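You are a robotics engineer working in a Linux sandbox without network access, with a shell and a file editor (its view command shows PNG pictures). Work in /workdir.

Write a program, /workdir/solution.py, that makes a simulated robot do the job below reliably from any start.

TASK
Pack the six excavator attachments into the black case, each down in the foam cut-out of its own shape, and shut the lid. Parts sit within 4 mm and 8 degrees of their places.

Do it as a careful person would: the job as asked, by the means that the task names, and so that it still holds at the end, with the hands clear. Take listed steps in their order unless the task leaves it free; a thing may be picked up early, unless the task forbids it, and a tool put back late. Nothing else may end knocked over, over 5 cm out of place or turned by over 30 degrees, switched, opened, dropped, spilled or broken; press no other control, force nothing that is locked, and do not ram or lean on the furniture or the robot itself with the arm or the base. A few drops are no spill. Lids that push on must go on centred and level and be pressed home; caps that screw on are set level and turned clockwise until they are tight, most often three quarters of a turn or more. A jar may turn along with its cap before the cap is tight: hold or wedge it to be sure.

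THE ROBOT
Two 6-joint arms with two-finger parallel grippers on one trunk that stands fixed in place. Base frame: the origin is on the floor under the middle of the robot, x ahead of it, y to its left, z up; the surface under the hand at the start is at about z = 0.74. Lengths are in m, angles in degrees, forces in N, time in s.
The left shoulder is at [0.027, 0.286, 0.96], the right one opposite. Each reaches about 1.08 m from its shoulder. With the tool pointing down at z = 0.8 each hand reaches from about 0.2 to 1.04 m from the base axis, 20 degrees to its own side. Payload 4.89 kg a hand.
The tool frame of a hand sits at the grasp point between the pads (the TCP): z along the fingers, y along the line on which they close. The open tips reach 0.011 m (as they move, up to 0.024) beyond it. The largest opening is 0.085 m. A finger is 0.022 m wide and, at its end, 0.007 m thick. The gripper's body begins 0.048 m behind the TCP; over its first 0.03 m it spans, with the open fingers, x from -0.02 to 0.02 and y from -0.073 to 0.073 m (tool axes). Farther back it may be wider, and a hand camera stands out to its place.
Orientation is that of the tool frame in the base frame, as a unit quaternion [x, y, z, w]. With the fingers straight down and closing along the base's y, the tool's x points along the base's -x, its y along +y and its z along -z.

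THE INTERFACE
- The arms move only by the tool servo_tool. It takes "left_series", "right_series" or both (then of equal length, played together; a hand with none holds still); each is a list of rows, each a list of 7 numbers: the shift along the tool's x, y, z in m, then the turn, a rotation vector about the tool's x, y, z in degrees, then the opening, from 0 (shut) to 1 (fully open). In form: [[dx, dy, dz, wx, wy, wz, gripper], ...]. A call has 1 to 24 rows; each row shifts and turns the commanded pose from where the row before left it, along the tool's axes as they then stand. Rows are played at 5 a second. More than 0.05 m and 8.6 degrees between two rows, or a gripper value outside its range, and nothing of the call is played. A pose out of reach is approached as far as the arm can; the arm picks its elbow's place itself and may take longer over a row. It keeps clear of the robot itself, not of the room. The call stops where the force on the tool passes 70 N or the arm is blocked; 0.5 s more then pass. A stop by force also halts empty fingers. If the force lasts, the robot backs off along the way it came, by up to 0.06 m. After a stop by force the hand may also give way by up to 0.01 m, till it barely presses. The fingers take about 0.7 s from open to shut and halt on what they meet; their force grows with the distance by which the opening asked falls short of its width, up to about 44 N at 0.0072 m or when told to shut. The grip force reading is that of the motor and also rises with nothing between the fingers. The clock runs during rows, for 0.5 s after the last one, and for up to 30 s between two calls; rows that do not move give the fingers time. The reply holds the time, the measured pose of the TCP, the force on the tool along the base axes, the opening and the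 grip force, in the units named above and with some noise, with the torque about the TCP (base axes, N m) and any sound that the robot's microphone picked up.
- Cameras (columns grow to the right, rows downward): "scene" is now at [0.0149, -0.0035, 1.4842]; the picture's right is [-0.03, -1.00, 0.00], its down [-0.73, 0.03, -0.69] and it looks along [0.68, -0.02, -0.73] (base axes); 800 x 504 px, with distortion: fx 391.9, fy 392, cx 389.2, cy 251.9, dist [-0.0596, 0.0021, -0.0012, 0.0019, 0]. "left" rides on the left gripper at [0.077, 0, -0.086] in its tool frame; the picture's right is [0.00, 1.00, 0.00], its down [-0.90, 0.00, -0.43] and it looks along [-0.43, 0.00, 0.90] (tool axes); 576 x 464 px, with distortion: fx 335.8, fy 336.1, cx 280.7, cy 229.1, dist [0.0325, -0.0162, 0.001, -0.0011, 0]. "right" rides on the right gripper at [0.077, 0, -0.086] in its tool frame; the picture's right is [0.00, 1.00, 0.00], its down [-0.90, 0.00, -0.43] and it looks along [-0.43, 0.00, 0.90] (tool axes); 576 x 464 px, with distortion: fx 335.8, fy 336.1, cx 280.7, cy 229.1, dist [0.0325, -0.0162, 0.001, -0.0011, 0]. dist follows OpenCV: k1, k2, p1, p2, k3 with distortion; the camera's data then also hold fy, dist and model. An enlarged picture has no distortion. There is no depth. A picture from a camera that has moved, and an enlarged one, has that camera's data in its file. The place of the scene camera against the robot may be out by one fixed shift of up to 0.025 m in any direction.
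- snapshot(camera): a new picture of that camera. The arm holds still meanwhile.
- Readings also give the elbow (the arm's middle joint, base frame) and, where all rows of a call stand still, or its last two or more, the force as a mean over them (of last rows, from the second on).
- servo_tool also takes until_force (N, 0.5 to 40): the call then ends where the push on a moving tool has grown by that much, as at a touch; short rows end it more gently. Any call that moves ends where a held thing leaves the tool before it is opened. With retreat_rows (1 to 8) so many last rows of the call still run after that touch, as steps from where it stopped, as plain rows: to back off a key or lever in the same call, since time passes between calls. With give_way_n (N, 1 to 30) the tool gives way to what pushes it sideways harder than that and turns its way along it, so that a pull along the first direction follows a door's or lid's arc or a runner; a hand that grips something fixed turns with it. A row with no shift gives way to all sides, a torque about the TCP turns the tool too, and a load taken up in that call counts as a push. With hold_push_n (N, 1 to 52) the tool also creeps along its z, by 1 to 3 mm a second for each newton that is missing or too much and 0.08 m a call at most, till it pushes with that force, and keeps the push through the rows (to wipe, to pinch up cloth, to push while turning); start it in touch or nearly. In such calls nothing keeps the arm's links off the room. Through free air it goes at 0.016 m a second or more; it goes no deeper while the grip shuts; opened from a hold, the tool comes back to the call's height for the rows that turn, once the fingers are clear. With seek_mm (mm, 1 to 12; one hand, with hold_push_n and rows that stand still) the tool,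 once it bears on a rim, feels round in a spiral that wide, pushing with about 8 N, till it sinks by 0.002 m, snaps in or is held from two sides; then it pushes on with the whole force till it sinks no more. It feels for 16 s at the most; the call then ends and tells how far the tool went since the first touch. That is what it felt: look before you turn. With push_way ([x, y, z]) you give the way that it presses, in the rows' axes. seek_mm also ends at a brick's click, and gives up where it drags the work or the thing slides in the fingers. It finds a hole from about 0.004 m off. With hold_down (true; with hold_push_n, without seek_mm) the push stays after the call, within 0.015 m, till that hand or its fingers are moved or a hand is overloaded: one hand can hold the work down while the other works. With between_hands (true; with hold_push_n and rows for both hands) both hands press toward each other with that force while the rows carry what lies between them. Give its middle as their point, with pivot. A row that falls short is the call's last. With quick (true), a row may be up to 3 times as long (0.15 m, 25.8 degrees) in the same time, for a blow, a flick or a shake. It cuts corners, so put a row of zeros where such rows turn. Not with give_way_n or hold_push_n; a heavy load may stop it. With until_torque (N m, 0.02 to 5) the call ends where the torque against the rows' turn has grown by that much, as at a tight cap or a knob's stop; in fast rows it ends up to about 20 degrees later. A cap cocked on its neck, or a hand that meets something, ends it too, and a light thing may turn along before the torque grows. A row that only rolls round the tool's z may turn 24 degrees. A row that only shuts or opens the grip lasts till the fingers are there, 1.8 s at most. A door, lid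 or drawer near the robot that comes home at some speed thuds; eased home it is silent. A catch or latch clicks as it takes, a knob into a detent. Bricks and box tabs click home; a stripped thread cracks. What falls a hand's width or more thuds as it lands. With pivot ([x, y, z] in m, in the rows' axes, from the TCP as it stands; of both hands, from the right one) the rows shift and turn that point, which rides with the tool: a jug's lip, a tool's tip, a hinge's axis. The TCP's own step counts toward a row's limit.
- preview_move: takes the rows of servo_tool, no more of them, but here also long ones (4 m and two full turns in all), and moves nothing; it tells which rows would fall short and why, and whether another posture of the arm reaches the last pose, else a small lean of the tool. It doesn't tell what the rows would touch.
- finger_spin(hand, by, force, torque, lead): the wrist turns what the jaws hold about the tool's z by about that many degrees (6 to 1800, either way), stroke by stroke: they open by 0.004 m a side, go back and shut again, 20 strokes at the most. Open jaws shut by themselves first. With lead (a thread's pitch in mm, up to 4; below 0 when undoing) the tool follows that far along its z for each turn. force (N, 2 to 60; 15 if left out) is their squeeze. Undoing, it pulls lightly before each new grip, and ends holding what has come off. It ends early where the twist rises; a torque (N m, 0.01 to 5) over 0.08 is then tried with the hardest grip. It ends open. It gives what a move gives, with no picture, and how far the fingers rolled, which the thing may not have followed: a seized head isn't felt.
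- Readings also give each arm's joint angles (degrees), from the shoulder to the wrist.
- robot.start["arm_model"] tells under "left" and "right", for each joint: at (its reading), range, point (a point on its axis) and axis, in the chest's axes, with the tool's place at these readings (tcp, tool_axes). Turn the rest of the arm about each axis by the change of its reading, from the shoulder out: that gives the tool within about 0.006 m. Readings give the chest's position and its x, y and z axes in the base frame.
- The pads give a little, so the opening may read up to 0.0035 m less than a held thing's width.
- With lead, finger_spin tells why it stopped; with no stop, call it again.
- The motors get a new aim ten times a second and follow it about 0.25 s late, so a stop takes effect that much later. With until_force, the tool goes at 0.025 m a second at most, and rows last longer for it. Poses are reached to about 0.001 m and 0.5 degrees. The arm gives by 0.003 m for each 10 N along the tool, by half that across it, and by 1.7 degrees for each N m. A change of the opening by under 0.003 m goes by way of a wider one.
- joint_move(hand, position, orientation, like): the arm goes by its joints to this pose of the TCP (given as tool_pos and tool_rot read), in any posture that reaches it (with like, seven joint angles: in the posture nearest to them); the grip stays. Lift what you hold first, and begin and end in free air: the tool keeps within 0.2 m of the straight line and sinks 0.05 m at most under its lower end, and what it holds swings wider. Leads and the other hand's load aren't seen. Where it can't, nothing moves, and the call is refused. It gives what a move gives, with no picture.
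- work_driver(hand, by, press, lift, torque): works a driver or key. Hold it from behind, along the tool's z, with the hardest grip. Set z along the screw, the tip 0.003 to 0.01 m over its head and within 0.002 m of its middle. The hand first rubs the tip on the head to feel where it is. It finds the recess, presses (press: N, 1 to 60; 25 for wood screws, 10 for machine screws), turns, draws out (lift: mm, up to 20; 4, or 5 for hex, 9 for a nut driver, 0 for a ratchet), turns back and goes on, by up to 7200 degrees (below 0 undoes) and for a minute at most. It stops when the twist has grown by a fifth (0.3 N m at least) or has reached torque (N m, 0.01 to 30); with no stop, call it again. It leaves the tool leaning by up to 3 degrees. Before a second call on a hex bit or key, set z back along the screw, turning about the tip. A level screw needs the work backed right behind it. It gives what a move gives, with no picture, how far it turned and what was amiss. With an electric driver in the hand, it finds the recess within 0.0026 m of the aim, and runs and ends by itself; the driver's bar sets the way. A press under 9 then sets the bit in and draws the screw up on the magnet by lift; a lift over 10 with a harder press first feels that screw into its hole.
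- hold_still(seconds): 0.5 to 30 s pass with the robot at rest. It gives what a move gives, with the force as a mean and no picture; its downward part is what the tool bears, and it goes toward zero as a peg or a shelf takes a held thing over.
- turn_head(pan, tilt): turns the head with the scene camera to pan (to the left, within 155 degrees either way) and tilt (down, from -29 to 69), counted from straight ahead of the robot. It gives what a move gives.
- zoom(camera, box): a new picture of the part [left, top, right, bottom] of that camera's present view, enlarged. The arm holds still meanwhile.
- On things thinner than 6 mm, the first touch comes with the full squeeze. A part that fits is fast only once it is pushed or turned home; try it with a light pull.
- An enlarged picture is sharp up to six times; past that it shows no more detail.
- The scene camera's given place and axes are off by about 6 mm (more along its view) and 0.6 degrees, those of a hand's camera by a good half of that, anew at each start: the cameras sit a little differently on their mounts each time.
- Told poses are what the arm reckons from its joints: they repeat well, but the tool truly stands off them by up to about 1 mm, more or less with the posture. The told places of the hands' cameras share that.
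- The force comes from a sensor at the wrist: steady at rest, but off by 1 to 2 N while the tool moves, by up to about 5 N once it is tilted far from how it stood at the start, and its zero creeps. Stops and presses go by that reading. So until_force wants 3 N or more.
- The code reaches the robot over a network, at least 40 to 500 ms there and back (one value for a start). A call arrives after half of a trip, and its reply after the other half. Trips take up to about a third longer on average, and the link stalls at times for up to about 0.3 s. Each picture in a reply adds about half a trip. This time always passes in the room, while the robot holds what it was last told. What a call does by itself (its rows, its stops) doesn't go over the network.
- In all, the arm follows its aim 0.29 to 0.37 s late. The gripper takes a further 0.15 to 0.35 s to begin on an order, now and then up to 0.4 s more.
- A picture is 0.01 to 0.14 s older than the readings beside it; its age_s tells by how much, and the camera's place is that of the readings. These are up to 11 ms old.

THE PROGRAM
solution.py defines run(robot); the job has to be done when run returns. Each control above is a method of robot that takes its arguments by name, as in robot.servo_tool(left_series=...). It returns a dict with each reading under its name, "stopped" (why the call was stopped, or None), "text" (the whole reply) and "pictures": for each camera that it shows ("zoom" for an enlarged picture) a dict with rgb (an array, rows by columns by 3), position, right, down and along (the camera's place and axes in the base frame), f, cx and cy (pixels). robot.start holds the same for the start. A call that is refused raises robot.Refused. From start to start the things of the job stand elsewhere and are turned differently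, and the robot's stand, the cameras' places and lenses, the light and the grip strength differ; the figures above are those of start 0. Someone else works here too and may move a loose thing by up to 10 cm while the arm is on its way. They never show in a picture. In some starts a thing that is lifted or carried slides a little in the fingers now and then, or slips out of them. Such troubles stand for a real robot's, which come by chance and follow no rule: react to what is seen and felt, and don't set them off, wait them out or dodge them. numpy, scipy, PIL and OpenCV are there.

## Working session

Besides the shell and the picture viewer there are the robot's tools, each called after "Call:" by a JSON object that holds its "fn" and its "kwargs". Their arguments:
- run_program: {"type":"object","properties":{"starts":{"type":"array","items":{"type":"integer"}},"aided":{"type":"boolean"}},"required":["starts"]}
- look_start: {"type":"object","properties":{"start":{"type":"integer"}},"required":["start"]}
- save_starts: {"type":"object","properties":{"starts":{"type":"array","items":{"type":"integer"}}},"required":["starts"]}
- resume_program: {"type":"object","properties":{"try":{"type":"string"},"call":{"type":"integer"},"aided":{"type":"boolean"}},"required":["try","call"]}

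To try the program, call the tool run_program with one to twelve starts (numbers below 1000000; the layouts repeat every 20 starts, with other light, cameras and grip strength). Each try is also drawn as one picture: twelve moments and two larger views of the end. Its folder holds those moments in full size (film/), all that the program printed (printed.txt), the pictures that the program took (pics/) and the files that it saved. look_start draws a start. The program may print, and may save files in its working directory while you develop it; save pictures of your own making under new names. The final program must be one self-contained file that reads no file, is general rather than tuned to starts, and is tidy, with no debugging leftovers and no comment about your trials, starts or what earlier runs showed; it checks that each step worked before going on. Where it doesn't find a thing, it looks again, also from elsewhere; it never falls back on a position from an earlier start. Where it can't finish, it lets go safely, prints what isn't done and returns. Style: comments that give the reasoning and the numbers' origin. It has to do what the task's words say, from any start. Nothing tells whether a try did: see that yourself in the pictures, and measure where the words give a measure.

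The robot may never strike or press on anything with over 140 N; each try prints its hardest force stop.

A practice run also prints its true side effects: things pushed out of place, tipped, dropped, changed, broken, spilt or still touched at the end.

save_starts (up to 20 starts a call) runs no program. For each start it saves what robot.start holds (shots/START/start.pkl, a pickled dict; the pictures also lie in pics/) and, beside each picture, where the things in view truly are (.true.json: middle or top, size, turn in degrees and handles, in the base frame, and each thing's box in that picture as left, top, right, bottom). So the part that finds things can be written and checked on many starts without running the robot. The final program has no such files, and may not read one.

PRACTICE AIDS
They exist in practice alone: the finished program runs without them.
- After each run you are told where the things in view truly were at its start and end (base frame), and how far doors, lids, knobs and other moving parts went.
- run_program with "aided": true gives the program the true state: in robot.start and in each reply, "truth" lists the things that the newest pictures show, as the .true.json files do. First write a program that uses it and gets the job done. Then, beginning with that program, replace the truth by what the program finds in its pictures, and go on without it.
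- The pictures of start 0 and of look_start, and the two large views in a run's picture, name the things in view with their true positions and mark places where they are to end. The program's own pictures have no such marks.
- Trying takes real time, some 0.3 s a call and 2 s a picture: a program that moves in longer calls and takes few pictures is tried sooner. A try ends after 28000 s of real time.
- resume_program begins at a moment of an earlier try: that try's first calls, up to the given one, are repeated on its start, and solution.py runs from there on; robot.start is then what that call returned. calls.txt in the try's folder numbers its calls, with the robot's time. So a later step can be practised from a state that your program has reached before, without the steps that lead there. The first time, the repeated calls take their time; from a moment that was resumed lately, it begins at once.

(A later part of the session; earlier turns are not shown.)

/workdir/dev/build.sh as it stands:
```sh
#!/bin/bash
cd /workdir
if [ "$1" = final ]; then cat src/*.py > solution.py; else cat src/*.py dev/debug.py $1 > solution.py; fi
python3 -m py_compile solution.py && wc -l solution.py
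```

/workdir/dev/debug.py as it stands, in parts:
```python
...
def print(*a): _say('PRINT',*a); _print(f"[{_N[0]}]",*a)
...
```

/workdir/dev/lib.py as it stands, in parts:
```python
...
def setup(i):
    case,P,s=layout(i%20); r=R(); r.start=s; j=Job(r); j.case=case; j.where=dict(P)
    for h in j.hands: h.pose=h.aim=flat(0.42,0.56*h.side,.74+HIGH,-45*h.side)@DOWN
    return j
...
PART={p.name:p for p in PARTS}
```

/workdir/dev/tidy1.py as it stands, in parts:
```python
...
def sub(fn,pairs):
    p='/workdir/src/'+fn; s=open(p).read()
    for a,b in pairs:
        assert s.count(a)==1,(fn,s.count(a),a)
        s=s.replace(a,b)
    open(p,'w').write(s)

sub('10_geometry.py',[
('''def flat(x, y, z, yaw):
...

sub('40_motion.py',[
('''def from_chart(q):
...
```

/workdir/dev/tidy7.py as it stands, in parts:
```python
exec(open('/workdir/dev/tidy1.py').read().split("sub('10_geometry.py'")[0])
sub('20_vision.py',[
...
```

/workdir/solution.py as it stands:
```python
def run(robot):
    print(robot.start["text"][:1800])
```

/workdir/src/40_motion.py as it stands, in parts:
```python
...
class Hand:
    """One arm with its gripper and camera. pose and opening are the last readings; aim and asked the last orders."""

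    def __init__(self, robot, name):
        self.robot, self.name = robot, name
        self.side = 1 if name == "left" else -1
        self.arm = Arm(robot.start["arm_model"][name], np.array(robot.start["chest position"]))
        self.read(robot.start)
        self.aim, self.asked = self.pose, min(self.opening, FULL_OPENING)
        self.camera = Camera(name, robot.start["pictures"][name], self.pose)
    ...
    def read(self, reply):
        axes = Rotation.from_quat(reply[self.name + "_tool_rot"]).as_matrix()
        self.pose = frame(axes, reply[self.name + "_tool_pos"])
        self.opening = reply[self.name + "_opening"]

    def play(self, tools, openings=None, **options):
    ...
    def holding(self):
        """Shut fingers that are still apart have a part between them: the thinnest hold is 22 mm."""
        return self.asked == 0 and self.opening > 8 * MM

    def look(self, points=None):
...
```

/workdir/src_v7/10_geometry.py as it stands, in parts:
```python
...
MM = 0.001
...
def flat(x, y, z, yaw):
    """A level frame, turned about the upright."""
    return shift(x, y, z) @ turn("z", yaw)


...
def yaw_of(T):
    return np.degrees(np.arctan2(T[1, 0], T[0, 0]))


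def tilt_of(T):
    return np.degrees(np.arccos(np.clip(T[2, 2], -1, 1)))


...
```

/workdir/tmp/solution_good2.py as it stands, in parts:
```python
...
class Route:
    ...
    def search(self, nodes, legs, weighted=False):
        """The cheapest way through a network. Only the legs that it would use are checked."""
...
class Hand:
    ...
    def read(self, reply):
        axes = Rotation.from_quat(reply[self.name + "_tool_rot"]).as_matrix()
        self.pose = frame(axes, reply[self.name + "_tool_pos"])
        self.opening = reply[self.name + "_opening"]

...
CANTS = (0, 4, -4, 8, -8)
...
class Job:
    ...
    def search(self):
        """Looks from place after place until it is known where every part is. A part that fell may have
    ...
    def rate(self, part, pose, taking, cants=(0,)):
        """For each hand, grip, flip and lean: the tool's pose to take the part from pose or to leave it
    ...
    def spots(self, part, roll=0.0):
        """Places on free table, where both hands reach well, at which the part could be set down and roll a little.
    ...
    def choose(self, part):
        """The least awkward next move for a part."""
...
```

```bash
cd /workdir && dev/build.sh final && cmp solution.py tmp/solution_good2.py && echo restored; python3 - <<'E'
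import glob,pickle,re,numpy as np,collections
rows=[]
for f in sorted(glob.glob('runs/*/trace.txt')):
    if int(f.split('/')[1][:3])<14: continue
    txt=open(f).read()
    prev=None
    for l in txt.split('\n'):
        m=re.search(r'servo (\w+) (\d+) uf (\S+) pos .* op (\S+) (\S+) ?(.*)',l)
        if m: rows.append((f.split('/')[1],l[:12],float(m.group(4)),float(m.group(5)),m.group(6)[:80]))
a=np.array([(r[2],r[3]) for r in rows])
print(len(a))
sel=(a[:,0]>0.008)
print(np.histogram(a[sel,1],bins=[-5,1,2,3,5,8,12,16,20,25,30,35,40,45,50,60,99]))
for r in rows:
    if r[2]>0.008 and 3<r[3]<25: print(r)
print('---')
for r in rows:
    if 'left the tool' in r[4] or 'held thing' in r[4]: print(r)
E
```

```text
1994 solution.py
restored
8653
(array([4976,   14,    0,    2,    0,    0,    0,   42,  666,  231,  251,
        464,  662,    0,    0,    0]), array([-5,  1,  2,  3,  5,  8, 12, 16, 20, 25, 30, 35, 40, 45, 50, 60, 99]))
('014_start13', '[ 30   82.8]', 0.0441, 19.3, ' ')
('014_start13', '[ 31   84.6]', 0.0441, 20.0, ' ')
('014_start13', '[ 32   87.2]', 0.0441, 19.4, ' ')
('014_start13', '[ 33   89.1]', 0.0441, 20.0, ' ')
('014_start13', '[ 34   92.1]', 0.0441, 19.8, ' ')
('014_start13', '[ 36   94.0]', 0.0441, 19.8, ' ')
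('014_start13', '[ 38   95.9]', 0.0441, 19.9, ' ')
('014_start13', '[ 39  100.4]', 0.0441, 20.0, 'stopped in row 16 (right hand): the force on the tool changed by as much as ')
('014_start13', '[ 50  124.2]', 0.0339, 19.7, ' ')
('014_start13', '[ 51  126.0]', 0.0339, 20.2, ' ')
('014_start13', '[ 52  132.7]', 0.0339, 20.0, ' ')
('014_start13', '[ 73  194.7]', 0.0339, 19.8, ' ')
('014_start13', '[ 74  196.4]', 0.0339, 19.8, ' ')
('014_start13', '[ 75  199.1]', 0.0339, 19.9, ' ')
('014_start13', '[ 76  200.8]', 0.0339, 19.7, ' ')
('014_start13', '[ 78  207.0]', 0.0339, 20.2, ' ')
('014_start13', '[ 80  208.9]', 0.0339, 19.8, ' ')
('014_start13', '[ 81  211.6]', 0.0339, 20.0, 'stopped in row 9 (left hand): the force on the tool changed by as much as w ')
('014_start13', '[ 82  212.9]', 0.0339, 19.7, ' ')
('014_start13', '[ 84  214.9]', 0.0339, 19.6, ' ')
('014_start13', '[ 85  218.9]', 0.0339, 20.0, 'stopped in row 16 (left hand): the force on the tool changed by as much as  ')
('014_start13', '[ 96  242.2]', 0.0585, 19.9, ' ')
('014_start13', '[ 97  243.9]', 0.0585, 19.4, ' ')
('014_start13', '[ 98  247.7]', 0.0585, 19.6, ' ')
('014_start13', '[121  315.3]', 0.0581, 19.6, ' ')
('014_start13', '[122  317.1]', 0.0581, 20.1, ' ')
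('014_start13', '[123  319.6]', 0.0581, 19.4, ' ')
('014_start13', '[125  321.9]', 0.0581, 20.0, ' ')
('014_start13', '[127  323.9]', 0.0581, 19.7, ' ')
('014_start13', '[128  327.9]', 0.0581, 19.3, 'stopped in row 16 (right hand): the force on the tool changed by as much as ')
('014_start13', '[140  351.2]', 0.023, 19.5, ' ')
('014_start13', '[141  353.0]', 0.023, 20.0, ' ')
('014_start13', '[142  358.4]', 0.023, 20.1, ' ')
('014_start13', '[166  433.6]', 0.0402, 20.1, ' ')
('014_start13', '[167  435.5]', 0.0402, 19.9, ' ')
('014_start13', '[168  437.9]', 0.0402, 19.8, ' ')
('014_start13', '[169  439.9]', 0.0402, 19.4, ' ')
('014_start13', '[170  442.3]', 0.0402, 19.6, ' ')
('014_start13', '[172  448.6]', 0.0402, 20.2, ' ')
('014_start13', '[174  450.6]', 0.0402, 19.8, ' ')
('014_start13', '[175  454.6]', 0.0402, 19.8, 'stopped in row 16 (left hand): the force on the tool changed by as much as  ')
('014_start13', '[185  472.1]', 0.0499, 19.8, ' ')
('014_start13', '[186  473.8]', 0.0499, 19.8, ' ')
('014_start13', '[187  477.0]', 0.0499, 20.1, ' ')
('014_start13', '[188  479.4]', 0.0499, 18.8, ' ')
('014_start13', '[189  483.4]', 0.0499, 19.8, ' ')
('014_start13', '[191  485.6]', 0.0499, 19.6, ' ')
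('014_start13', '[193  487.7]', 0.0499, 19.6, ' ')
('014_start13', '[194  491.8]', 0.0499, 19.4, 'stopped in row 16 (left hand): the force on the tool changed by as much as  ')
('014_start13', '[207  518.5]', 0.0218, 20.2, ' ')
('014_start13', '[208  520.2]', 0.0218, 20.0, ' ')
('014_start13', '[209  525.3]', 0.0218, 19.5, ' ')
('014_start13', '[210  527.0]', 0.0218, 19.9, ' ')
('014_start13', '[211  528.7]', 0.0218, 19.9, ' ')
('014_start13', '[212  530.9]', 0.0218, 19.9, ' ')
('014_start13', '[214  533.2]', 0.0218, 19.5, ' ')
('014_start13', '[216  535.2]', 0.0218, 19.7, ' ')
('014_start13', '[217  539.8]', 0.0218, 19.9, 'stopped in row 16 (left hand): the force on the tool changed by as much as  ')
('014_start6', '[ 30   75.8]', 0.0439, 22.5, ' ')
('014_start6', '[ 31   77.4]', 0.0439, 22.9, ' ')
('014_start6', '[ 32   81.7]', 0.0439, 22.7, ' ')
('014_start6', '[ 47  109.7]', 0.0439, 23.0, ' ')
('014_start6', '[ 48  111.3]', 0.0439, 23.3, ' ')
('014_start6', '[ 49  113.5]', 0.0439, 22.7, ' ')
('014_start6', '[ 51  115.0]', 0.0439, 22.7, ' ')
('014_start6', '[ 53  116.4]', 0.0439, 22.8, ' ')
('014_start6', '[ 54  120.2]', 0.0439, 23.2, 'stopped in row 16 (right hand): the force on the tool changed by as much as ')
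('014_start6', '[ 65  141.7]', 0.034, 22.9, ' ')
('014_start6', '[ 66  143.3]', 0.034, 22.6, ' ')
('014_start6', '[ 67  148.0]', 0.034, 22.9, ' ')
('014_start6', '[ 84  182.7]', 0.034, 23.3, ' ')
('014_start6', '[ 85  184.2]', 0.034, 22.9, ' ')
('014_start6', '[ 86  185.6]', 0.034, 23.0, ' ')
('014_start6', '[ 88  187.2]', 0.034, 23.6, ' ')
('014_start6', '[ 90  188.6]', 0.034, 23.2, ' ')
('014_start6', '[ 91  192.6]', 0.034, 22.5, 'stopped in row 16 (right hand): the force on the tool changed by as much as ')
('014_start6', '[103  213.7]', 0.0581, 23.3, ' ')
('014_start6', '[104  215.2]', 0.0581, 22.7, ' ')
('014_start6', '[105  219.2]', 0.0581, 22.7, ' ')
('014_start6', '[106  220.8]', 0.0581, 22.6, ' ')
('014_start6', '[107  224.0]', 0.0581, 22.9, ' ')
('014_start6', '[109  225.6]', 0.0581, 22.5, ' ')
('014_start6', '[111  227.1]', 0.0581, 22.8, ' ')
('014_start6', '[112  231.1]', 0.0581, 23.4, 'stopped in row 16 (right hand): the force on the tool changed by as much as ')
('014_start6', '[122  246.4]', 0.0399, 22.6, ' ')
('014_start6', '[123  248.0]', 0.0399, 22.6, ' ')
('014_start6', '[124  252.5]', 0.0399, 22.7, ' ')
('014_start6', '[609 1493.0]', 0.0502, 22.3, ' ')
('014_start6', '[610 1494.6]', 0.0502, 22.6, ' ')
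('014_start6', '[611 1499.3]', 0.0502, 22.9, ' ')
('014_start6', '[612 1501.7]', 0.0502, 22.9, ' ')
('014_start6', '[614 1503.3]', 0.0502, 23.2, ' ')
('014_start6', '[616 1504.7]', 0.0502, 22.4, ' ')
('014_start6', '[617 1508.7]', 0.0502, 22.4, ' ')
('014_start6', '[628 1529.0]', 0.0221, 23.5, ' ')
('014_start6', '[629 1530.5]', 0.0221, 22.8, ' ')
('014_start6', '[630 1534.2]', 0.0221, 22.7, ' ')
('014_start6', '[631 1535.8]', 0.0221, 22.4, ' ')
('014_start6', '[632 1537.4]', 0.0221, 22.6, ' ')
('014_start6', '[633 1539.4]', 0.0221, 22.9, ' ')
('014_start6', '[635 1541.0]', 0.0221, 23.1, ' ')
('014_start6', '[637 1542.4]', 0.0221, 22.9, ' ')
('014_start6', '[638 1546.5]', 0.0221, 22.8, 'stopped in row 16 (left hand): the force on the tool changed by as much as  ')
('015_start58', '[ 31   83.2]', 0.0441, 24.9, ' ')
('015_start58', '[ 32   88.8]', 0.0441, 24.8, ' ')
('015_start58', '[ 33   92.1]', 0.0441, 24.9, ' ')
('015_start58', '[ 35   93.7]', 0.0441, 24.8, ' ')
('015_start58', '[ 37   95.1]', 0.0441, 24.8, ' ')
('015_start58', '[ 49  120.0]', 0.0339, 24.8, ' ')
('015_start58', '[ 50  129.7]', 0.0339, 24.5, ' ')
('015_start58', '[ 51  135.4]', 0.0339, 24.4, ' ')
('015_start58', '[ 52  140.9]', 0.0339, 24.4, ' ')
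('015_start58', '[ 53  142.9]', 0.0339, 24.9, ' ')
('015_start58', '[ 55  144.5]', 0.0339, 24.7, ' ')
('015_start58', '[ 57  145.9]', 0.0339, 24.9, ' ')
('015_start58', '[ 58  149.8]', 0.0339, 24.7, 'stopped in row 16 (left hand): the force on the tool changed by as much as  ')
('015_start58', '[ 69  171.5]', 0.0585, 24.7, ' ')
('015_start58', '[ 70  175.5]', 0.0585, 24.8, ' ')
('015_start58', '[ 73  181.4]', 0.0585, 24.2, ' ')
('015_start58', '[ 75  182.8]', 0.0585, 24.9, ' ')
('015_start58', '[ 76  186.5]', 0.0585, 24.5, 'stopped in row 16 (right hand): the force on the tool changed by as much as ')
('015_start58', '[ 86  202.2]', 0.0399, 24.7, ' ')
('015_start58', '[ 87  207.9]', 0.0399, 24.8, ' ')
('015_start58', '[ 88  213.0]', 0.0399, 24.8, ' ')
('015_start58', '[ 90  214.6]', 0.0399, 24.6, ' ')
('015_start58', '[ 92  216.0]', 0.0399, 24.6, ' ')
('015_start58', '[ 93  219.8]', 0.0399, 24.5, 'stopped in row 16 (right hand): the force on the tool changed by as much as ')
('015_start58', '[104  245.6]', 0.0501, 24.6, ' ')
('015_start58', '[105  255.0]', 0.0501, 24.5, ' ')
('015_start58', '[107  266.1]', 0.0501, 24.7, ' ')
('015_start58', '[108  267.6]', 0.0501, 24.6, ' ')
('015_start58', '[109  271.4]', 0.0501, 24.5, ' ')
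('015_start58', '[121  301.5]', 0.0501, 24.5, ' ')
('015_start58', '[123  303.1]', 0.0501, 24.7, ' ')
('015_start58', '[125  304.5]', 0.0501, 24.2, ' ')
('015_start58', '[126  308.4]', 0.0501, 24.7, ' ')
('015_start58', '[138  338.9]', 0.0216, 24.7, ' ')
('015_start58', '[140  350.0]', 0.0216, 24.3, ' ')
('015_start58', '[141  351.1]', 0.0216, 24.8, ' ')
('015_start58', '[143  352.8]', 0.0216, 24.3, ' ')
('015_start58', '[145  354.3]', 0.0216, 24.7, ' ')
('015_start58', '[146  358.2]', 0.0216, 24.6, 'stopped in row 16 (left hand): the force on the tool changed by as much as  ')
('017_start31', '[ 28   67.8]', 0.044, 23.6, ' ')
('017_start31', '[ 29   72.6]', 0.044, 23.7, ' ')
('017_start31', '[ 30   76.8]', 0.044, 23.9, ' ')
('017_start31', '[ 32   78.5]', 0.044, 23.7, ' ')
('017_start31', '[ 34   80.1]', 0.044, 23.4, ' ')
('017_start31', '[ 35   84.3]', 0.044, 23.8, 'stopped in row 16 (right hand): the force on the tool changed by as much as ')
('017_start31', '[ 46  106.9]', 0.034, 24.2, ' ')
('017_start31', '[ 47  115.3]', 0.034, 23.8, ' ')
('017_start31', '[ 48  120.9]', 0.034, 23.5, ' ')
('017_start31', '[ 49  123.3]', 0.034, 23.8, ' ')
('017_start31', '[ 51  125.0]', 0.034, 23.4, ' ')
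('017_start31', '[ 53  126.5]', 0.034, 24.1, ' ')
('017_start31', '[ 54  130.6]', 0.034, 24.0, 'stopped in row 16 (left hand): the force on the tool changed by as much as  ')
('017_start31', '[ 65  151.6]', 0.0584, 23.6, ' ')
('017_start31', '[ 66  156.2]', 0.0584, 23.5, ' ')
('017_start31', '[ 67  161.1]', 0.0584, 23.6, ' ')
('017_start31', '[ 69  162.8]', 0.0584, 23.4, ' ')
('017_start31', '[ 71  164.3]', 0.0584, 23.7, ' ')
('017_start31', '[ 72  168.4]', 0.0584, 23.6, ' ')
('017_start31', '[ 82  184.8]', 0.04, 23.7, ' ')
('017_start31', '[ 83  190.7]', 0.04, 23.5, ' ')
('017_start31', '[ 84  195.3]', 0.04, 23.8, ' ')
('017_start31', '[ 86  197.1]', 0.04, 23.8, ' ')
('017_start31', '[ 88  198.6]', 0.04, 23.4, ' ')
('017_start31', '[ 89  202.6]', 0.04, 24.1, 'stopped in row 16 (right hand): the force on the tool changed by as much as ')
('017_start31', '[100  223.3]', 0.05, 23.2, ' ')
('017_start31', '[101  233.7]', 0.05, 23.7, ' ')
('017_start31', '[102  239.3]', 0.05, 23.7, ' ')
('017_start31', '[103  241.9]', 0.05, 23.7, ' ')
('017_start31', '[105  243.7]', 0.05, 23.4, ' ')
('017_start31', '[107  245.2]', 0.05, 23.4, ' ')
('017_start31', '[108  249.5]', 0.05, 24.1, 'stopped in row 16 (left hand): the force on the tool changed by as much as  ')
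('017_start31', '[118  270.1]', 0.0216, 24.1, ' ')
('017_start31', '[119  278.9]', 0.0216, 23.7, ' ')
('017_start31', '[120  284.6]', 0.0216, 24.2, ' ')
('017_start31', '[121  287.2]', 0.0216, 23.8, ' ')
('017_start31', '[123  288.9]', 0.0216, 23.4, ' ')
('017_start31', '[125  290.5]', 0.0216, 23.9, ' ')
('017_start31', '[126  294.5]', 0.0216, 23.7, ' ')
('018_start6', '[ 30   74.8]', 0.0439, 23.2, ' ')
('018_start6', '[ 31   80.5]', 0.0439, 22.9, ' ')
('018_start6', '[ 32   83.4]', 0.0439, 22.3, ' ')
('018_start6', '[ 54  143.0]', 0.0459, 23.1, ' ')
('018_start6', '[ 55  146.5]', 0.0459, 22.7, ' ')
('018_start6', '[ 56  150.1]', 0.0459, 22.7, ' ')
('018_start6', '[ 57  154.1]', 0.0459, 22.6, 'stopped in row 16 (right hand): the force on the tool changed by as much as ')
('018_start6', '[ 78  214.0]', 0.034, 22.2, ' ')
('018_start6', '[ 79  220.6]', 0.034, 22.7, ' ')
('018_start6', '[ 80  225.6]', 0.034, 23.6, ' ')
('018_start6', '[ 82  227.2]', 0.034, 22.9, ' ')
('018_start6', '[ 84  228.6]', 0.034, 22.9, ' ')
('018_start6', '[ 85  232.4]', 0.034, 22.4, 'stopped in row 16 (left hand): the force on the tool changed by as much as  ')
('018_start6', '[ 96  254.0]', 0.0584, 22.6, ' ')
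('018_start6', '[ 97  260.1]', 0.0584, 23.3, ' ')
('018_start6', '[ 98  265.7]', 0.0584, 22.7, ' ')
('018_start6', '[ 99  267.1]', 0.0584, 22.3, ' ')
('018_start6', '[101  268.7]', 0.0584, 22.7, ' ')
('018_start6', '[103  270.1]', 0.0584, 23.0, ' ')
('018_start6', '[104  273.9]', 0.0584, 22.4, 'stopped in row 16 (right hand): the force on the tool changed by as much as ')
('018_start6', '[114  289.1]', 0.0399, 22.8, ' ')
('018_start6', '[115  296.2]', 0.0399, 23.0, ' ')
('018_start6', '[116  301.8]', 0.0399, 22.8, ' ')
('018_start6', '[117  302.7]', 0.0399, 22.6, ' ')
('018_start6', '[119  304.3]', 0.0399, 22.6, ' ')
('018_start6', '[121  305.8]', 0.0399, 22.7, ' ')
('018_start6', '[122  309.5]', 0.0399, 23.0, 'stopped in row 16 (right hand): the force on the tool changed by as much as ')
('018_start6', '[133  329.6]', 0.0502, 22.8, ' ')
('018_start6', '[134  336.9]', 0.0502, 23.1, ' ')
('018_start6', '[135  342.5]', 0.0502, 23.2, ' ')
('018_start6', '[136  345.5]', 0.0502, 22.4, ' ')
('018_start6', '[138  347.1]', 0.0502, 23.1, ' ')
('018_start6', '[140  348.5]', 0.0502, 22.1, ' ')
('018_start6', '[141  352.5]', 0.0502, 22.7, ' ')
('018_start6', '[151  371.5]', 0.0221, 22.7, ' ')
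('018_start6', '[152  378.2]', 0.0221, 22.9, ' ')
('018_start6', '[153  383.0]', 0.0221, 22.7, ' ')
('018_start6', '[155  384.7]', 0.0221, 22.9, ' ')
('018_start6', '[157  386.2]', 0.0221, 22.2, ' ')
('018_start6', '[158  390.1]', 0.0221, 22.9, ' ')
('018_start6', '[177  445.1]', 0.0459, 22.4, ' ')
('018_start6', '[178  449.3]', 0.0459, 22.8, ' ')
('018_start6', '[179  454.3]', 0.0459, 22.6, ' ')
('018_start6', '[180  458.1]', 0.0459, 23.3, 'stopped in row 16 (right hand): the force on the tool changed by as much as ')
('018_start6', '[199  515.5]', 0.0459, 23.0, ' ')
('018_start6', '[200  518.3]', 0.0459, 22.4, ' ')
('018_start6', '[201  522.3]', 0.0459, 22.6, ' ')
('018_start6', '[202  526.1]', 0.0459, 22.4, 'stopped in row 16 (right hand): the force on the tool changed by as much as ')
('018_start6', '[224  597.4]', 0.0455, 22.8, ' ')
('018_start6', '[225  600.1]', 0.0455, 23.5, ' ')
('018_start6', '[226  603.9]', 0.0455, 22.2, ' ')
('018_start6', '[227  607.8]', 0.0455, 22.9, 'stopped in row 16 (right hand): the force on the tool changed by as much as ')
('020_start6', '[ 31   80.5]', 0.0396, 22.8, ' ')
('020_start6', '[ 32   83.4]', 0.0396, 22.7, ' ')
('020_start6', '[ 33   87.8]', 0.0396, 22.7, ' ')
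('020_start6', '[ 34   91.6]', 0.0396, 22.8, 'stopped in row 16 (right hand): the force on the tool changed by as much as ')
('020_start6', '[ 35   93.6]', 0.0488, 3.2, ' ')
('020_start6', '[ 53  148.4]', 0.0399, 22.8, ' ')
('020_start6', '[ 54  155.3]', 0.0399, 22.9, ' ')
('020_start6', '[ 55  160.9]', 0.0399, 23.1, ' ')
('020_start6', '[ 56  165.9]', 0.0399, 23.0, ' ')
('020_start6', '[ 58  167.5]', 0.0399, 22.4, ' ')
('020_start6', '[ 60  168.8]', 0.0399, 22.9, ' ')
('020_start6', '[ 61  172.8]', 0.0399, 22.3, ' ')
('020_start6', '[ 72  197.1]', 0.034, 22.8, ' ')
('020_start6', '[ 73  205.8]', 0.034, 22.8, ' ')
('020_start6', '[ 74  211.3]', 0.034, 22.4, ' ')
('020_start6', '[ 75  213.7]', 0.034, 23.1, ' ')
('020_start6', '[ 76  217.6]', 0.034, 22.5, 'stopped in row 16 (left hand): the force on the tool changed by as much as  ')
('020_start6', '[105  304.4]', 0.034, 23.3, ' ')
('020_start6', '[106  320.5]', 0.034, 23.0, ' ')
('020_start6', '[107  326.1]', 0.034, 22.8, ' ')
< truncated lines 259-511 >
..., 23.9, ' ')
('022_start210', '[ 92  217.0]', 0.0399, 24.0, ' ')
('022_start210', '[ 94  218.4]', 0.0399, 23.8, ' ')
('022_start210', '[ 95  220.3]', 0.0399, 23.9, 'stopped in row 6 (right hand): the force on the tool changed by as much as  ')
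('022_start210', '[ 96  221.4]', 0.0399, 24.3, ' ')
('022_start210', '[ 98  222.9]', 0.0399, 23.5, ' ')
('022_start210', '[ 99  226.9]', 0.0399, 24.3, 'stopped in row 16 (right hand): the force on the tool changed by as much as ')
('022_start210', '[110  247.9]', 0.0504, 23.6, ' ')
('022_start210', '[111  261.0]', 0.0504, 23.5, ' ')
('022_start210', '[112  266.7]', 0.0504, 23.3, ' ')
('022_start210', '[113  269.6]', 0.0504, 24.2, ' ')
('022_start210', '[115  271.1]', 0.0504, 24.1, ' ')
('022_start210', '[117  272.6]', 0.0504, 23.8, ' ')
('022_start210', '[118  276.5]', 0.0504, 23.9, ' ')
('022_start210', '[128  294.3]', 0.0217, 23.9, ' ')
('022_start210', '[129  301.8]', 0.0217, 23.8, ' ')
('022_start210', '[130  306.4]', 0.0217, 23.5, ' ')
('022_start210', '[132  308.0]', 0.0217, 23.5, ' ')
('022_start210', '[134  309.5]', 0.0217, 23.6, ' ')
('022_start210', '[135  313.6]', 0.0217, 23.3, 'stopped in row 16 (left hand): the force on the tool changed by as much as  ')
('022_start212', '[ 28   63.5]', 0.044, 21.2, ' ')
('022_start212', '[ 29   69.3]', 0.044, 21.9, ' ')
('022_start212', '[ 42   96.6]', 0.0395, 21.7, ' ')
('022_start212', '[ 43  102.9]', 0.0395, 21.8, ' ')
('022_start212', '[ 44  107.4]', 0.0395, 21.6, ' ')
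('022_start212', '[ 46  108.9]', 0.0395, 22.0, ' ')
('022_start212', '[ 48  110.2]', 0.0395, 21.7, ' ')
('022_start212', '[ 49  114.2]', 0.0395, 22.0, 'stopped in row 16 (right hand): the force on the tool changed by as much as ')
('022_start212', '[ 60  135.8]', 0.034, 22.1, ' ')
('022_start212', '[ 61  142.1]', 0.034, 21.3, ' ')
('022_start212', '[ 62  145.2]', 0.034, 21.7, ' ')
('022_start212', '[ 64  146.7]', 0.034, 21.2, ' ')
('022_start212', '[ 66  148.1]', 0.034, 21.5, ' ')
('022_start212', '[ 67  151.8]', 0.034, 21.7, 'stopped in row 16 (left hand): the force on the tool changed by as much as  ')
('022_start212', '[ 78  174.4]', 0.0585, 21.3, ' ')
('022_start212', '[ 79  180.0]', 0.0585, 21.3, ' ')
('022_start212', '[ 80  182.9]', 0.0585, 21.6, ' ')
('022_start212', '[ 82  184.5]', 0.0585, 21.6, ' ')
('022_start212', '[ 84  185.9]', 0.0585, 21.7, ' ')
('022_start212', '[ 85  189.8]', 0.0585, 21.8, 'stopped in row 16 (right hand): the force on the tool changed by as much as ')
('022_start212', '[ 95  207.2]', 0.04, 20.6, ' ')
('022_start212', '[ 96  217.7]', 0.04, 21.7, ' ')
('022_start212', '[ 97  223.2]', 0.04, 21.9, ' ')
('022_start212', '[ 98  224.1]', 0.04, 21.8, ' ')
('022_start212', '[100  225.7]', 0.04, 21.9, ' ')
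('022_start212', '[102  227.1]', 0.04, 21.1, ' ')
('022_start212', '[103  230.9]', 0.04, 22.0, 'stopped in row 16 (right hand): the force on the tool changed by as much as ')
('022_start212', '[114  252.5]', 0.05, 21.6, ' ')
('022_start212', '[115  265.3]', 0.05, 21.7, ' ')
('022_start212', '[116  270.8]', 0.05, 21.6, ' ')
('022_start212', '[117  271.9]', 0.05, 21.7, ' ')
('022_start212', '[119  273.4]', 0.05, 21.3, ' ')
('022_start212', '[121  274.9]', 0.05, 21.8, ' ')
('022_start212', '[122  278.8]', 0.05, 21.7, ' ')
('022_start212', '[132  296.7]', 0.022, 21.8, ' ')
('022_start212', '[133  306.6]', 0.022, 21.9, ' ')
('022_start212', '[145  332.7]', 0.022, 22.0, ' ')
('022_start212', '[146  343.3]', 0.022, 21.6, ' ')
('022_start212', '[147  348.9]', 0.022, 21.6, ' ')
('022_start212', '[149  350.5]', 0.022, 21.8, ' ')
('022_start212', '[151  351.9]', 0.022, 21.6, ' ')
('022_start212', '[152  356.0]', 0.022, 22.2, 'stopped in row 16 (left hand): the force on the tool changed by as much as  ')
('022_start213', '[ 30   75.0]', 0.0441, 24.5, ' ')
('022_start213', '[ 31   80.9]', 0.0441, 24.8, ' ')
('022_start213', '[ 32   86.0]', 0.0441, 24.7, ' ')
('022_start213', '[ 49  121.7]', 0.0339, 24.9, ' ')
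('022_start213', '[ 50  127.2]', 0.0339, 24.7, ' ')
('022_start213', '[ 51  128.5]', 0.0339, 24.4, ' ')
('022_start213', '[ 53  130.2]', 0.0339, 24.6, ' ')
('022_start213', '[ 55  131.7]', 0.0339, 24.8, ' ')
('022_start213', '[ 56  136.0]', 0.0339, 24.9, 'stopped in row 16 (left hand): the force on the tool changed by as much as  ')
('022_start213', '[ 67  156.7]', 0.0581, 24.8, ' ')
('022_start213', '[ 68  164.9]', 0.0581, 24.6, ' ')
('022_start213', '[ 69  169.4]', 0.0581, 24.7, ' ')
('022_start213', '[ 71  171.1]', 0.0581, 24.9, ' ')
('022_start213', '[ 74  176.6]', 0.0581, 24.8, ' ')
('022_start213', '[ 84  193.9]', 0.0226, 24.6, ' ')
('022_start213', '[ 85  205.3]', 0.0226, 24.2, ' ')
('022_start213', '[ 86  210.9]', 0.0226, 24.9, ' ')
('022_start213', '[ 87  214.8]', 0.0226, 24.8, ' ')
('022_start213', '[ 89  216.7]', 0.0226, 24.9, ' ')
('022_start213', '[ 91  218.4]', 0.0226, 24.7, ' ')
('022_start213', '[103  244.2]', 0.0499, 24.6, ' ')
('022_start213', '[105  259.2]', 0.0499, 24.5, ' ')
('022_start213', '[106  261.6]', 0.0499, 24.6, ' ')
('022_start213', '[108  263.3]', 0.0499, 24.5, ' ')
('022_start213', '[111  268.7]', 0.0499, 24.9, ' ')
('022_start213', '[121  288.3]', 0.0218, 24.8, ' ')
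('022_start213', '[122  296.8]', 0.0218, 24.7, ' ')
('022_start213', '[123  302.4]', 0.0218, 24.5, ' ')
('022_start213', '[124  304.5]', 0.0218, 24.8, ' ')
('022_start213', '[128  307.7]', 0.0218, 24.8, ' ')
('024_start19', '[ 29   80.1]', 0.044, 22.1, ' ')
('024_start19', '[ 30   87.7]', 0.044, 21.4, ' ')
('024_start19', '[ 31   91.6]', 0.044, 21.7, ' ')
('024_start19', '[ 47  125.0]', 0.044, 21.9, ' ')
('024_start19', '[ 48  131.6]', 0.044, 22.2, ' ')
('024_start19', '[ 49  136.9]', 0.044, 21.6, ' ')
('024_start19', '[ 51  142.8]', 0.044, 22.4, ' ')
('024_start19', '[ 53  144.4]', 0.044, 21.7, ' ')
('024_start19', '[ 54  149.0]', 0.044, 22.2, 'stopped in row 16 (right hand): the force on the tool changed by as much as ')
('024_start19', '[ 65  182.3]', 0.0339, 22.0, ' ')
('024_start19', '[ 66  193.7]', 0.0339, 22.2, ' ')
('024_start19', '[ 80  236.4]', 0.0339, 22.0, ' ')
('024_start19', '[ 81  247.8]', 0.0339, 22.0, ' ')
('024_start19', '[ 94  278.0]', 0.058, 21.8, ' ')
('024_start19', '[ 95  282.5]', 0.058, 21.9, ' ')
('024_start19', '[ 96  286.8]', 0.058, 21.3, ' ')
('024_start19', '[ 98  288.6]', 0.058, 21.9, ' ')
('024_start19', '[100  290.4]', 0.058, 21.7, ' ')
('024_start19', '[101  294.5]', 0.058, 21.9, ' ')
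('024_start19', '[111  312.8]', 0.04, 22.3, ' ')
('024_start19', '[112  318.0]', 0.04, 21.9, ' ')
('024_start19', '[113  322.1]', 0.04, 22.4, ' ')
('024_start19', '[115  324.1]', 0.04, 21.4, ' ')
('024_start19', '[117  325.9]', 0.04, 21.7, ' ')
('024_start19', '[118  329.9]', 0.04, 21.3, 'stopped in row 16 (right hand): the force on the tool changed by as much as ')
('024_start19', '[137  366.5]', 0.0501, 21.7, ' ')
('024_start19', '[138  374.8]', 0.0501, 21.6, ' ')
('024_start19', '[139  380.6]', 0.0504, 21.5, ' ')
('024_start19', '[140  383.9]', 0.0504, 22.0, ' ')
('024_start19', '[142  385.9]', 0.0504, 21.7, ' ')
('024_start19', '[144  387.6]', 0.0504, 21.8, ' ')
('024_start19', '[145  391.8]', 0.0504, 21.9, ' ')
('024_start19', '[155  414.7]', 0.0221, 21.9, ' ')
('024_start19', '[156  424.0]', 0.0221, 21.6, ' ')
('024_start19', '[157  427.8]', 0.0221, 21.5, ' ')
('024_start19', '[190  541.7]', 0.0535, 21.5, ' ')
('024_start19', '[191  550.1]', 0.0535, 22.2, ' ')
('024_start19', '[192  555.8]', 0.0535, 22.0, ' ')
('024_start19', '[193  559.9]', 0.0535, 22.2, ' ')
('024_start19', '[194  564.1]', 0.0535, 21.8, 'stopped in row 16 (left hand): the force on the tool changed by as much as  ')
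('024_start19', '[204  597.3]', 0.0339, 21.6, ' ')
('024_start19', '[205  610.0]', 0.0339, 21.3, ' ')
('024_start19', '[225  688.7]', 0.0339, 22.3, ' ')
('024_start19', '[226  697.3]', 0.0339, 22.1, ' ')
('024_start19', '[227  703.0]', 0.0339, 22.0, ' ')
('024_start19', '[240  741.6]', 0.0524, 21.5, ' ')
('024_start19', '[241  744.8]', 0.0524, 21.4, ' ')
('024_start19', '[242  749.5]', 0.0524, 22.2, ' ')
('024_start19', '[243  753.7]', 0.0524, 21.8, ' ')
('024_start19', '[252  774.1]', 0.0216, 21.2, ' ')
('024_start19', '[253  779.8]', 0.0216, 22.1, ' ')
('024_start19', '[254  783.1]', 0.0216, 21.9, ' ')
('024_start19', '[256  785.1]', 0.0216, 22.1, ' ')
('024_start19', '[258  787.0]', 0.0216, 21.5, ' ')
('024_start19', '[259  791.2]', 0.0216, 22.1, 'stopped in row 17 (right hand): the force on the tool changed by as much as ')
('024_start19', '[269  808.8]', 0.0339, 22.5, ' ')
('024_start19', '[270  821.4]', 0.0339, 22.0, ' ')
('024_start19', '[271  827.1]', 0.0339, 21.5, ' ')
('024_start19', '[273  829.1]', 0.0339, 21.8, ' ')
('024_start19', '[275  830.9]', 0.0339, 21.8, ' ')
('024_start19', '[276  834.9]', 0.0339, 21.4, 'stopped in row 16 (right hand): the force on the tool changed by as much as ')
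('024_start4', '[ 31   78.0]', 0.0439, 22.1, ' ')
('024_start4', '[ 32   82.7]', 0.0439, 21.6, ' ')
('024_start4', '[ 33   86.6]', 0.0439, 22.1, ' ')
('024_start4', '[ 34   88.3]', 0.0572, 3.3, ' ')
('024_start4', '[ 50  117.7]', 0.0439, 21.6, ' ')
('024_start4', '[ 51  119.9]', 0.0439, 21.8, ' ')
('024_start4', '[ 52  122.1]', 0.0439, 22.0, ' ')
('024_start4', '[ 54  123.7]', 0.0439, 21.9, ' ')
('024_start4', '[ 56  125.1]', 0.0439, 21.8, ' ')
('024_start4', '[ 57  129.1]', 0.0439, 21.3, 'stopped in row 16 (right hand): the force on the tool changed by as much as ')
('024_start4', '[ 67  147.7]', 0.0341, 22.2, ' ')
('024_start4', '[ 68  157.3]', 0.0341, 21.7, ' ')
('024_start4', '[ 69  160.4]', 0.0341, 22.2, ' ')
('024_start4', '[ 87  197.0]', 0.0341, 21.8, ' ')
('024_start4', '[ 88  210.3]', 0.0341, 21.6, ' ')
('024_start4', '[ 89  215.8]', 0.0341, 21.6, ' ')
('024_start4', '[ 91  217.5]', 0.0341, 21.5, ' ')
('024_start4', '[ 93  219.0]', 0.0341, 21.6, ' ')
('024_start4', '[ 94  222.9]', 0.0341, 21.9, 'stopped in row 16 (right hand): the force on the tool changed by as much as ')
('024_start4', '[104  241.1]', 0.058, 22.1, ' ')
('024_start4', '[105  246.2]', 0.058, 21.9, ' ')
('024_start4', '[106  251.3]', 0.058, 22.2, ' ')
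('024_start4', '[108  253.0]', 0.058, 22.1, ' ')
('024_start4', '[110  254.4]', 0.058, 21.8, ' ')
('024_start4', '[111  258.9]', 0.058, 21.2, 'stopped in row 16 (right hand): the force on the tool changed by as much as ')
('024_start4', '[121  275.6]', 0.04, 22.0, ' ')
('024_start4', '[122  280.9]', 0.04, 22.0, ' ')
('024_start4', '[123  285.5]', 0.04, 21.6, ' ')
('024_start4', '[140  316.8]', 0.0229, 21.7, ' ')
('024_start4', '[141  320.1]', 0.0229, 21.4, ' ')
('024_start4', '[142  322.4]', 0.0229, 21.8, ' ')
('024_start4', '[144  324.1]', 0.0229, 22.1, ' ')
('024_start4', '[146  325.6]', 0.0229, 21.6, ' ')
('024_start4', '[147  329.6]', 0.0229, 22.0, 'stopped in row 16 (right hand): the force on the tool changed by as much as ')
('024_start4', '[158  360.1]', 0.0499, 21.8, ' ')
('024_start4', '[159  362.6]', 0.0499, 21.9, ' ')
('024_start4', '[160  367.0]', 0.0499, 21.6, ' ')
('024_start4', '[161  370.9]', 0.0499, 21.9, 'stopped in row 15 (left hand): the force on the tool changed by as much as  ')
('024_start4', '[179  403.4]', 0.0499, 21.7, ' ')
('024_start4', '[180  412.7]', 0.0499, 21.4, ' ')
('024_start4', '[181  418.2]', 0.0499, 21.6, ' ')
('024_start4', '[182  421.8]', 0.0499, 22.1, ' ')
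('024_start4', '[184  423.4]', 0.0499, 22.3, ' ')
('024_start4', '[186  424.8]', 0.0499, 21.6, ' ')
('024_start4', '[187  428.8]', 0.0499, 21.8, ' ')
('024_start4', '[197  448.2]', 0.0221, 21.7, ' ')
('024_start4', '[198  458.4]', 0.0221, 22.1, ' ')
('024_start4', '[199  464.0]', 0.0221, 21.6, ' ')
('024_start4', '[200  468.9]', 0.0221, 21.7, ' ')
('024_start4', '[202  470.7]', 0.0221, 21.4, ' ')
('024_start4', '[204  472.3]', 0.0221, 21.6, ' ')
('024_start4', '[205  476.1]', 0.0221, 21.7, 'stopped in row 16 (right hand): the force on the tool changed by as much as ')
---
('014_start3', '[ 97  239.4]', 0.0, 27.5, 'stopped in row 11 (right hand): the held thing left the tool; the commanded ')
('015_start47', '[ 87  223.9]', 0.0, 33.5, 'stopped in row 12 (left hand): the held thing left the tool; the commanded  ')
('015_start47', '[120  314.6]', 0.0, 34.0, 'stopped in row 19 (right hand): the held thing left the tool; the commanded ')
('015_start48', '[136  350.4]', 0.0, 24.0, 'stopped in row 9 (left hand): the held thing left the tool; the commanded p ')
('017_start47', '[ 31   82.4]', 0.0, 33.9, 'stopped in row 9 (right hand): the held thing left the tool; the commanded  ')
('017_start47', '[103  281.0]', 0.0, 9.8, 'stopped in row 9 (left hand): the held thing left the tool; the commanded p ')
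('017_start47', '[153  393.4]', 0.0, 34.3, 'stopped in row 11 (left hand): the held thing left the tool; the commanded  ')
('018_start8', '[ 68  167.5]', 0.0, 23.9, 'stopped in row 7 (left hand): the held thing left the tool; the commanded p ')
('021_start204', '[115  324.9]', 0.0, 16.8, 'stopped in row 10 (right hand): the held thing left the tool; the commanded ')
('021_start205', '[ 66  157.4]', 0.0, 16.1, 'stopped in row 8 (left hand): the held thing left the tool; the commanded p ')
('021_start205', '[ 81  192.2]', 0.0, 18.1, 'stopped in row 9 (left hand): the held thing left the tool; the commanded p ')
('022_start212', '[ 30   73.3]', 0.0, 16.7, 'stopped in row 17 (right hand): the held thing left the tool; the commanded ')
('022_start212', '[134  308.8]', 0.0, 17.8, 'stopped in row 8 (left hand): the held thing left the tool; the commanded p ')
('022_start214', '[110  272.8]', 0.0, 24.2, 'stopped in row 3 (left hand): the held thing left the tool; the commanded p ')
('022_start221', '[105  268.3]', 0.0, 26.5, 'stopped in row 9 (right hand): the held thing left the tool; the commanded  ')
('023_start208', '[ 91  260.7]', 0.0, 23.4, "stopped in row 23 (right hand): the held thing left the tool; the commanded ['he")
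('023_start216', '[ 49  126.9]', 0.0, 24.6, 'stopped in row 7 (left hand): the held thing left the tool; the commanded p ')
('023_start216', '[172  418.2]', 0.0, 28.9, 'stopped in row 1 (left hand): the held thing left the tool; the commanded p ')
('024_start1', '[214  626.5]', 0.0, 29.4, 'stopped in row 4 (left hand): the held thing left the tool; the commanded p ')
('024_start19', '[ 67  195.8]', 0.0, 17.4, 'stopped in row 7 (left hand): the held thing left the tool; the commanded p ')
('024_start19', '[ 82  250.3]', 0.0, 15.4, 'stopped in row 9 (left hand): the held thing left the tool; the commanded p ')
('024_start19', '[206  613.3]', 0.0, 17.4, 'stopped in row 11 (left hand): the held thing left the tool; the commanded  ')
('024_start19', '[228  706.1]', 0.0, 17.6, 'stopped in row 12 (left hand): the held thing left the tool; the commanded  ')
('024_start7', '[330  750.0]', 0.0, 14.8, 'stopped in row 4 (right hand): the held thing left the tool; the commanded  ')
('025_start3', '[136  348.0]', 0.0, 29.6, 'stopped in row 10 (left hand): the held thing left the tool; the commanded  ')
```

```bash
cd /workdir && cat dev/t8.py; cat dev/b1.py; cat dev/layouts.py | head -60
```

```text
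exec(open('dev/lib.py').read())
def _route(sp,a,b,m):
    try: return Route(sp,a,b,m).corners()
    except Setback: return None
Space.route=_route
def rand_layout(seed):
    r=np.random.default_rng(seed); j=setup(seed%20)
    if seed<20: return j
    cx,cy=r.uniform(.64,.83),r.uniform(-.15,.155); yaw=r.uniform(-180,180) if seed%2 else r.normal(-80,50)
    j.case=flat(cx,cy,.74,yaw); j.where={}
    for p in PARTS:
        side=1 if p.name in('breaker','magnet','coupler') else -1
        for _ in range(1000):
            pose=flat(np.clip(cx+r.uniform(-.25,.18),.45,.93),cy+side*r.uniform(.16,.45),.74,r.uniform(-180,180))
            if abs(pose[1,3])>.5 or np.hypot(pose[0,3]-.06,abs(pose[1,3])-.42)>.9: continue
            ob=j.obstacles(None); ob.table_z=0; pts=carry(pose,p.shape.points[::10]); pts=np.r_[pts,pts+(0,0,.05)]
            if ob.room(np.c_[pts,0*pts[:,0]],.06).min()>.035: break
        j.where[p.name]=pose
    return j
if __name__=='__main__':
  for i in range(int(sys.argv[1]),int(sys.argv[2])):
    j=rand_layout(i); out=[]; t0=time.time(); todo=list(PARTS); n=0; worst=0; bad=False
    while todo and n<16:
        part=todo.pop(0); n+=1
        keep=j.where[part.name]
        try: m=j.choose(part)
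        except Setback: j.where[part.name]=keep; out.append(part.name[:4]+":NONE"); todo.append(part); continue
        h=m.hand; h.opening=m.width+REACH_IN; worst=max(worst,m.cost)
        a=j.space(h).route(h.aim,m.pick@shift(z=-STAND_OFF),0.02)
        j.trodden.append(j.where.pop(part.name)[:2,3])
        h.opening=m.width; sp=j.space(h,None,(m.held,part.shape))
        tools=np.array([shift(z=l)@m.place for l in np.arange(0.026,0.08,0.004)]); g=tools[np.argmax(np.minimum(sp.room(tools),0.013))]
        b=sp.route(shift(z=.02)@m.pick,g,0.013)
        if m.relay: j.where[part.name]=m.place@m.held; todo.insert(0,part)
        else: j.packed[part.name]=part.seat
        h.opening+=LET_GO
        c=j.space(h).route(shift(z=.04)@m.place,h.aim,0.03)
        if m.relay or m.cost>14 or any(q is None for q in(a,b,c)) or m.key[2] not in part.grips:
            out.append(f"{part.name[:4]}{'>R' if m.relay else ''}:{h.name[0]}{part.grips.index(m.key[2]) if m.key[2] in part.grips else 'T'} l{180-tilt_of(m.pick):.0f} c{m.cost:.0f} "+'/'.join('X' if q is None else str(len(q)) for q in(a,b,c)))
    sw=list(itertools.islice(j.lid_sweeps(),1)); rt=sw and j.space(sw[0][0]).route(sw[0][0].aim,sw[0][1][0]@shift(z=-.045),.02)
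    print(i,'FAIL' if todo else 'ok',np.round(j.case[:2,3],2),round(yaw_of(j.case)),'|'.join(out),'lid',sw and (sw[0][0].name,None if rt is None else len(rt)),round(time.time()-t0),flush=True)
exec(open('dev/lib.py').read())
np.set_printoptions(precision=2,suppress=True,linewidth=200,floatmode='fixed',sign=' ')
def rests(part):
    A=sides(2000); e=landings(part.shape,-A[:,2,:3]); out=[]
    if part.name=='magnet': e=np.c_[np.hypot(e[:,0],e[:,1]),0*e[:,0],e[:,2]]
    if part.name=='compactor': e=np.c_[np.abs(e[:,:2]),e[:,2]]
    left=np.ones(len(e),bool)
    while left.sum()>5:
        n=((e[left]@e[left].T)>.995).sum(1); d=e[left][n.argmax()]; m=left&(e@d>.99); left&=~m
        if m.sum()>8: out.append((unit(e[m].mean(0)),m.mean()))
    return out
def lying(part,d,x,y,yaw):
    T=frame(Rotation.align_vectors([(0,0,-1)],[d])[0].as_matrix()); T=turn('z',yaw)@T
    return shift(x,y,.74-carry(T,part.shape.corners)[:,2].min())@T
if __name__=='__main__':
  rng=np.random.default_rng(int(sys.argv[1]))
  for part in ([PART[n] for n in sys.argv[2:]] or PARTS[int(sys.argv[1])%2::2]):
    t=time.time(); G=Turning(part); print(part.name,len(G.grips),round(time.time()-t,1),'s')
    for d,share in rests(part):
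        if d[2]<-.99: continue
        for rep in range(2):
            i=rng.integers(20); j=setup(i); j.trodden=[T[:2,3] for T in j.where.values()]; j.where[part.name]=lying(part,d,*j.where[part.name][:2,3],rng.uniform(0,360)); out=''; t=time.time()
            for step in range(5):
                try: m=j.choose(part)
                except Setback as e: out+=' NONE'; break
                T=m.place@m.held; e=landings(part.shape,-T[None,2,:3])[0]; fall=np.degrees(np.arccos(np.clip(-e@T[2,:3],-1,1)))
                out+=f" | {m.hand.name[0]} c{m.cost:.0f} w{m.width*1000:.0f} lean {180-tilt_of(m.pick):.0f}>{180-tilt_of(m.place):.0f} sl {np.degrees(np.arcsin(abs(m.place[2,1]))):.0f} fall {fall:.0f} {e}"
                if e[2]<-.99: break
                j.failures[m.key]+=.5
                Rr=frame(Rotation.align_vectors([(0,0,-1)],[T[:3,:3]@e])[0].as_matrix()); N=Rr@frame(T[:3,:3]); j.where[part.name]=shift(*T[:2,3],.74-carry(N,part.shape.corners)[:,2].min())@N
            print(f"  {d} {share:.2f} L{i:2d}{out}  {time.time()-t:.0f}s",flush=True)
import json,pickle
NAMES={'breaker':'breaker attachment','bucket':'trench bucket','ripper':'ripper attachment','compactor':'plate compactor','magnet':'lifting magnet','coupler':'quick coupler'}
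def layout(i):
    d={}
    for c in ['scene','left','right']:
        for t in json.load(open(f'shots/{i}/pics/000_{c}.true.json'))['things']: d[t['name']]=t
    f=lambda t:flat(*t['centre'][:2],.74,t['yaw'])
    return f(d['attachment case']),{k:f(d[v]) for k,v in NAMES.items()},pickle.load(open(f'shots/{i}/start.pkl','rb'))
```

```bash
cd /workdir && cp -r src src_v8 && python3 - <<'E'
exec(open('/workdir/dev/tidy1.py').read().split("sub('10_geometry.py'")[0])
sub('40_motion.py',[
('''        self.opening = reply[self.name + "_opening"]
''','''        self.opening, self.squeeze = reply[self.name + "_opening"], reply[self.name + "_grip_force"]
'''),
('''        """Shut fingers that are still apart have a part between them: the thinnest hold is 22 mm."""
        return self.asked == 0 and self.opening > 8 * MM
''','''        """Shut fingers that stay apart and squeeze have a part between them. The thinnest hold is 15 mm;
        a hold reads 18 N or more, and fingers that are still closing on nothing about 2 N."""
        return self.asked == 0 and self.opening > 8 * MM and self.squeeze > 8
'''),
('''pose and opening are the last readings; aim and asked the last orders."""''','''pose, opening and squeeze are readings; aim and asked are orders."""'''),
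])
E
dev/build.sh final; diff solution.py tmp/solution_good2.py
cat > dev/l1.py <<'E'
exec(open('dev/lib.py').read())
rng=np.random.default_rng(0)
for rep in range(8):
    j=setup(1)
    if rep==0: print({k:(np.round(v[:2,3],3),round(yaw_of(v))) for k,v in j.where.items()},np.round(j.case[:2,3],3),round(yaw_of(j.case)))
    else:
        for k in j.where: j.where[k]=j.where[k]@flat(*rng.normal(0,.002,2),0,rng.normal(0,1.5))
    out=[]
    for done in (['compactor'],['compactor','bucket','ripper','coupler','magnet']):
        for n in done:
            if n in j.where: j.trodden.append(j.where.pop(n)[:2,3]); j.packed[n]=PART[n].seat
        keep=j.where['breaker']
        _,tp=j.rate(PART['breaker'],keep,True,CANTS)
        try: m=j.choose(PART['breaker']); out.append(f"{m.hand.name} c{m.cost:.0f} relay{m.relay} lean{180-tilt_of(m.pick):.0f} pick{tp.min():.1f} n{np.isfinite(tp).sum()}")
        except Setback: out.append(f'NONE pick{tp.min():.1f} n{np.isfinite(tp).sum()} spots {len(j.spots(PART["breaker"]))}'); j.where['breaker']=keep
    print(rep,out,flush=True)
E
timeout 550 python3 dev/l1.py
```

```text
1995 solution.py
1236c1236
<     """One arm with its gripper and camera. pose, opening and squeeze are readings; aim and asked are orders."""
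---
>     """One arm with its gripper and camera. pose and opening are the last readings; aim and asked the last orders."""
1250c1250
<         self.opening, self.squeeze = reply[self.name + "_opening"], reply[self.name + "_grip_force"]
---
>         self.opening = reply[self.name + "_opening"]
1300,1302c1300,1301
<         """Shut fingers that stay apart and squeeze have a part between them. The thinnest hold is 15 mm;
<         a hold reads 18 N or more, and fingers that are still closing on nothing about 2 N."""
<         return self.asked == 0 and self.opening > 8 * MM and self.squeeze > 8
---
>         """Shut fingers that are still apart have a part between them: the thinnest hold is 22 mm."""
>         return self.asked == 0 and self.opening > 8 * MM
{'breaker': (array([0.843, 0.172]), -138), 'bucket': (array([ 0.795, -0.383]), 121), 'ripper': (array([ 0.633, -0.405]), 12), 'compactor': (array([ 0.916, -0.471]), -34), 'magnet': (array([0.615, 0.056]), -145), 'coupler': (array([0.688, 0.159]), 82)} [ 0.825 -0.111] 72
0 ['left c27 relayTrue lean15 pick0.1 n74', 'left c20 relayTrue lean0 pick0.1 n74']
1 ['left c28 relayTrue lean15 pick0.1 n74', 'left c20 relayTrue lean0 pick0.1 n74']
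2 ['left c28 relayTrue lean15 pick0.1 n74', 'left c20 relayTrue lean0 pick0.1 n74']
3 ['left c25 relayTrue lean15 pick0.1 n72', 'left c19 relayTrue lean5 pick0.1 n72']
4 ['left c26 relayTrue lean15 pick0.1 n74', 'left c20 relayTrue lean5 pick0.1 n74']
5 ['left c27 relayTrue lean15 pick0.1 n70', 'left c20 relayTrue lean0 pick0.1 n70']
6 ['left c27 relayTrue lean15 pick0.1 n74', 'left c19 relayTrue lean5 pick0.1 n74']
7 ['left c27 relayTrue lean15 pick0.1 n74', 'left c20 relayTrue lean5 pick0.1 n74']
```

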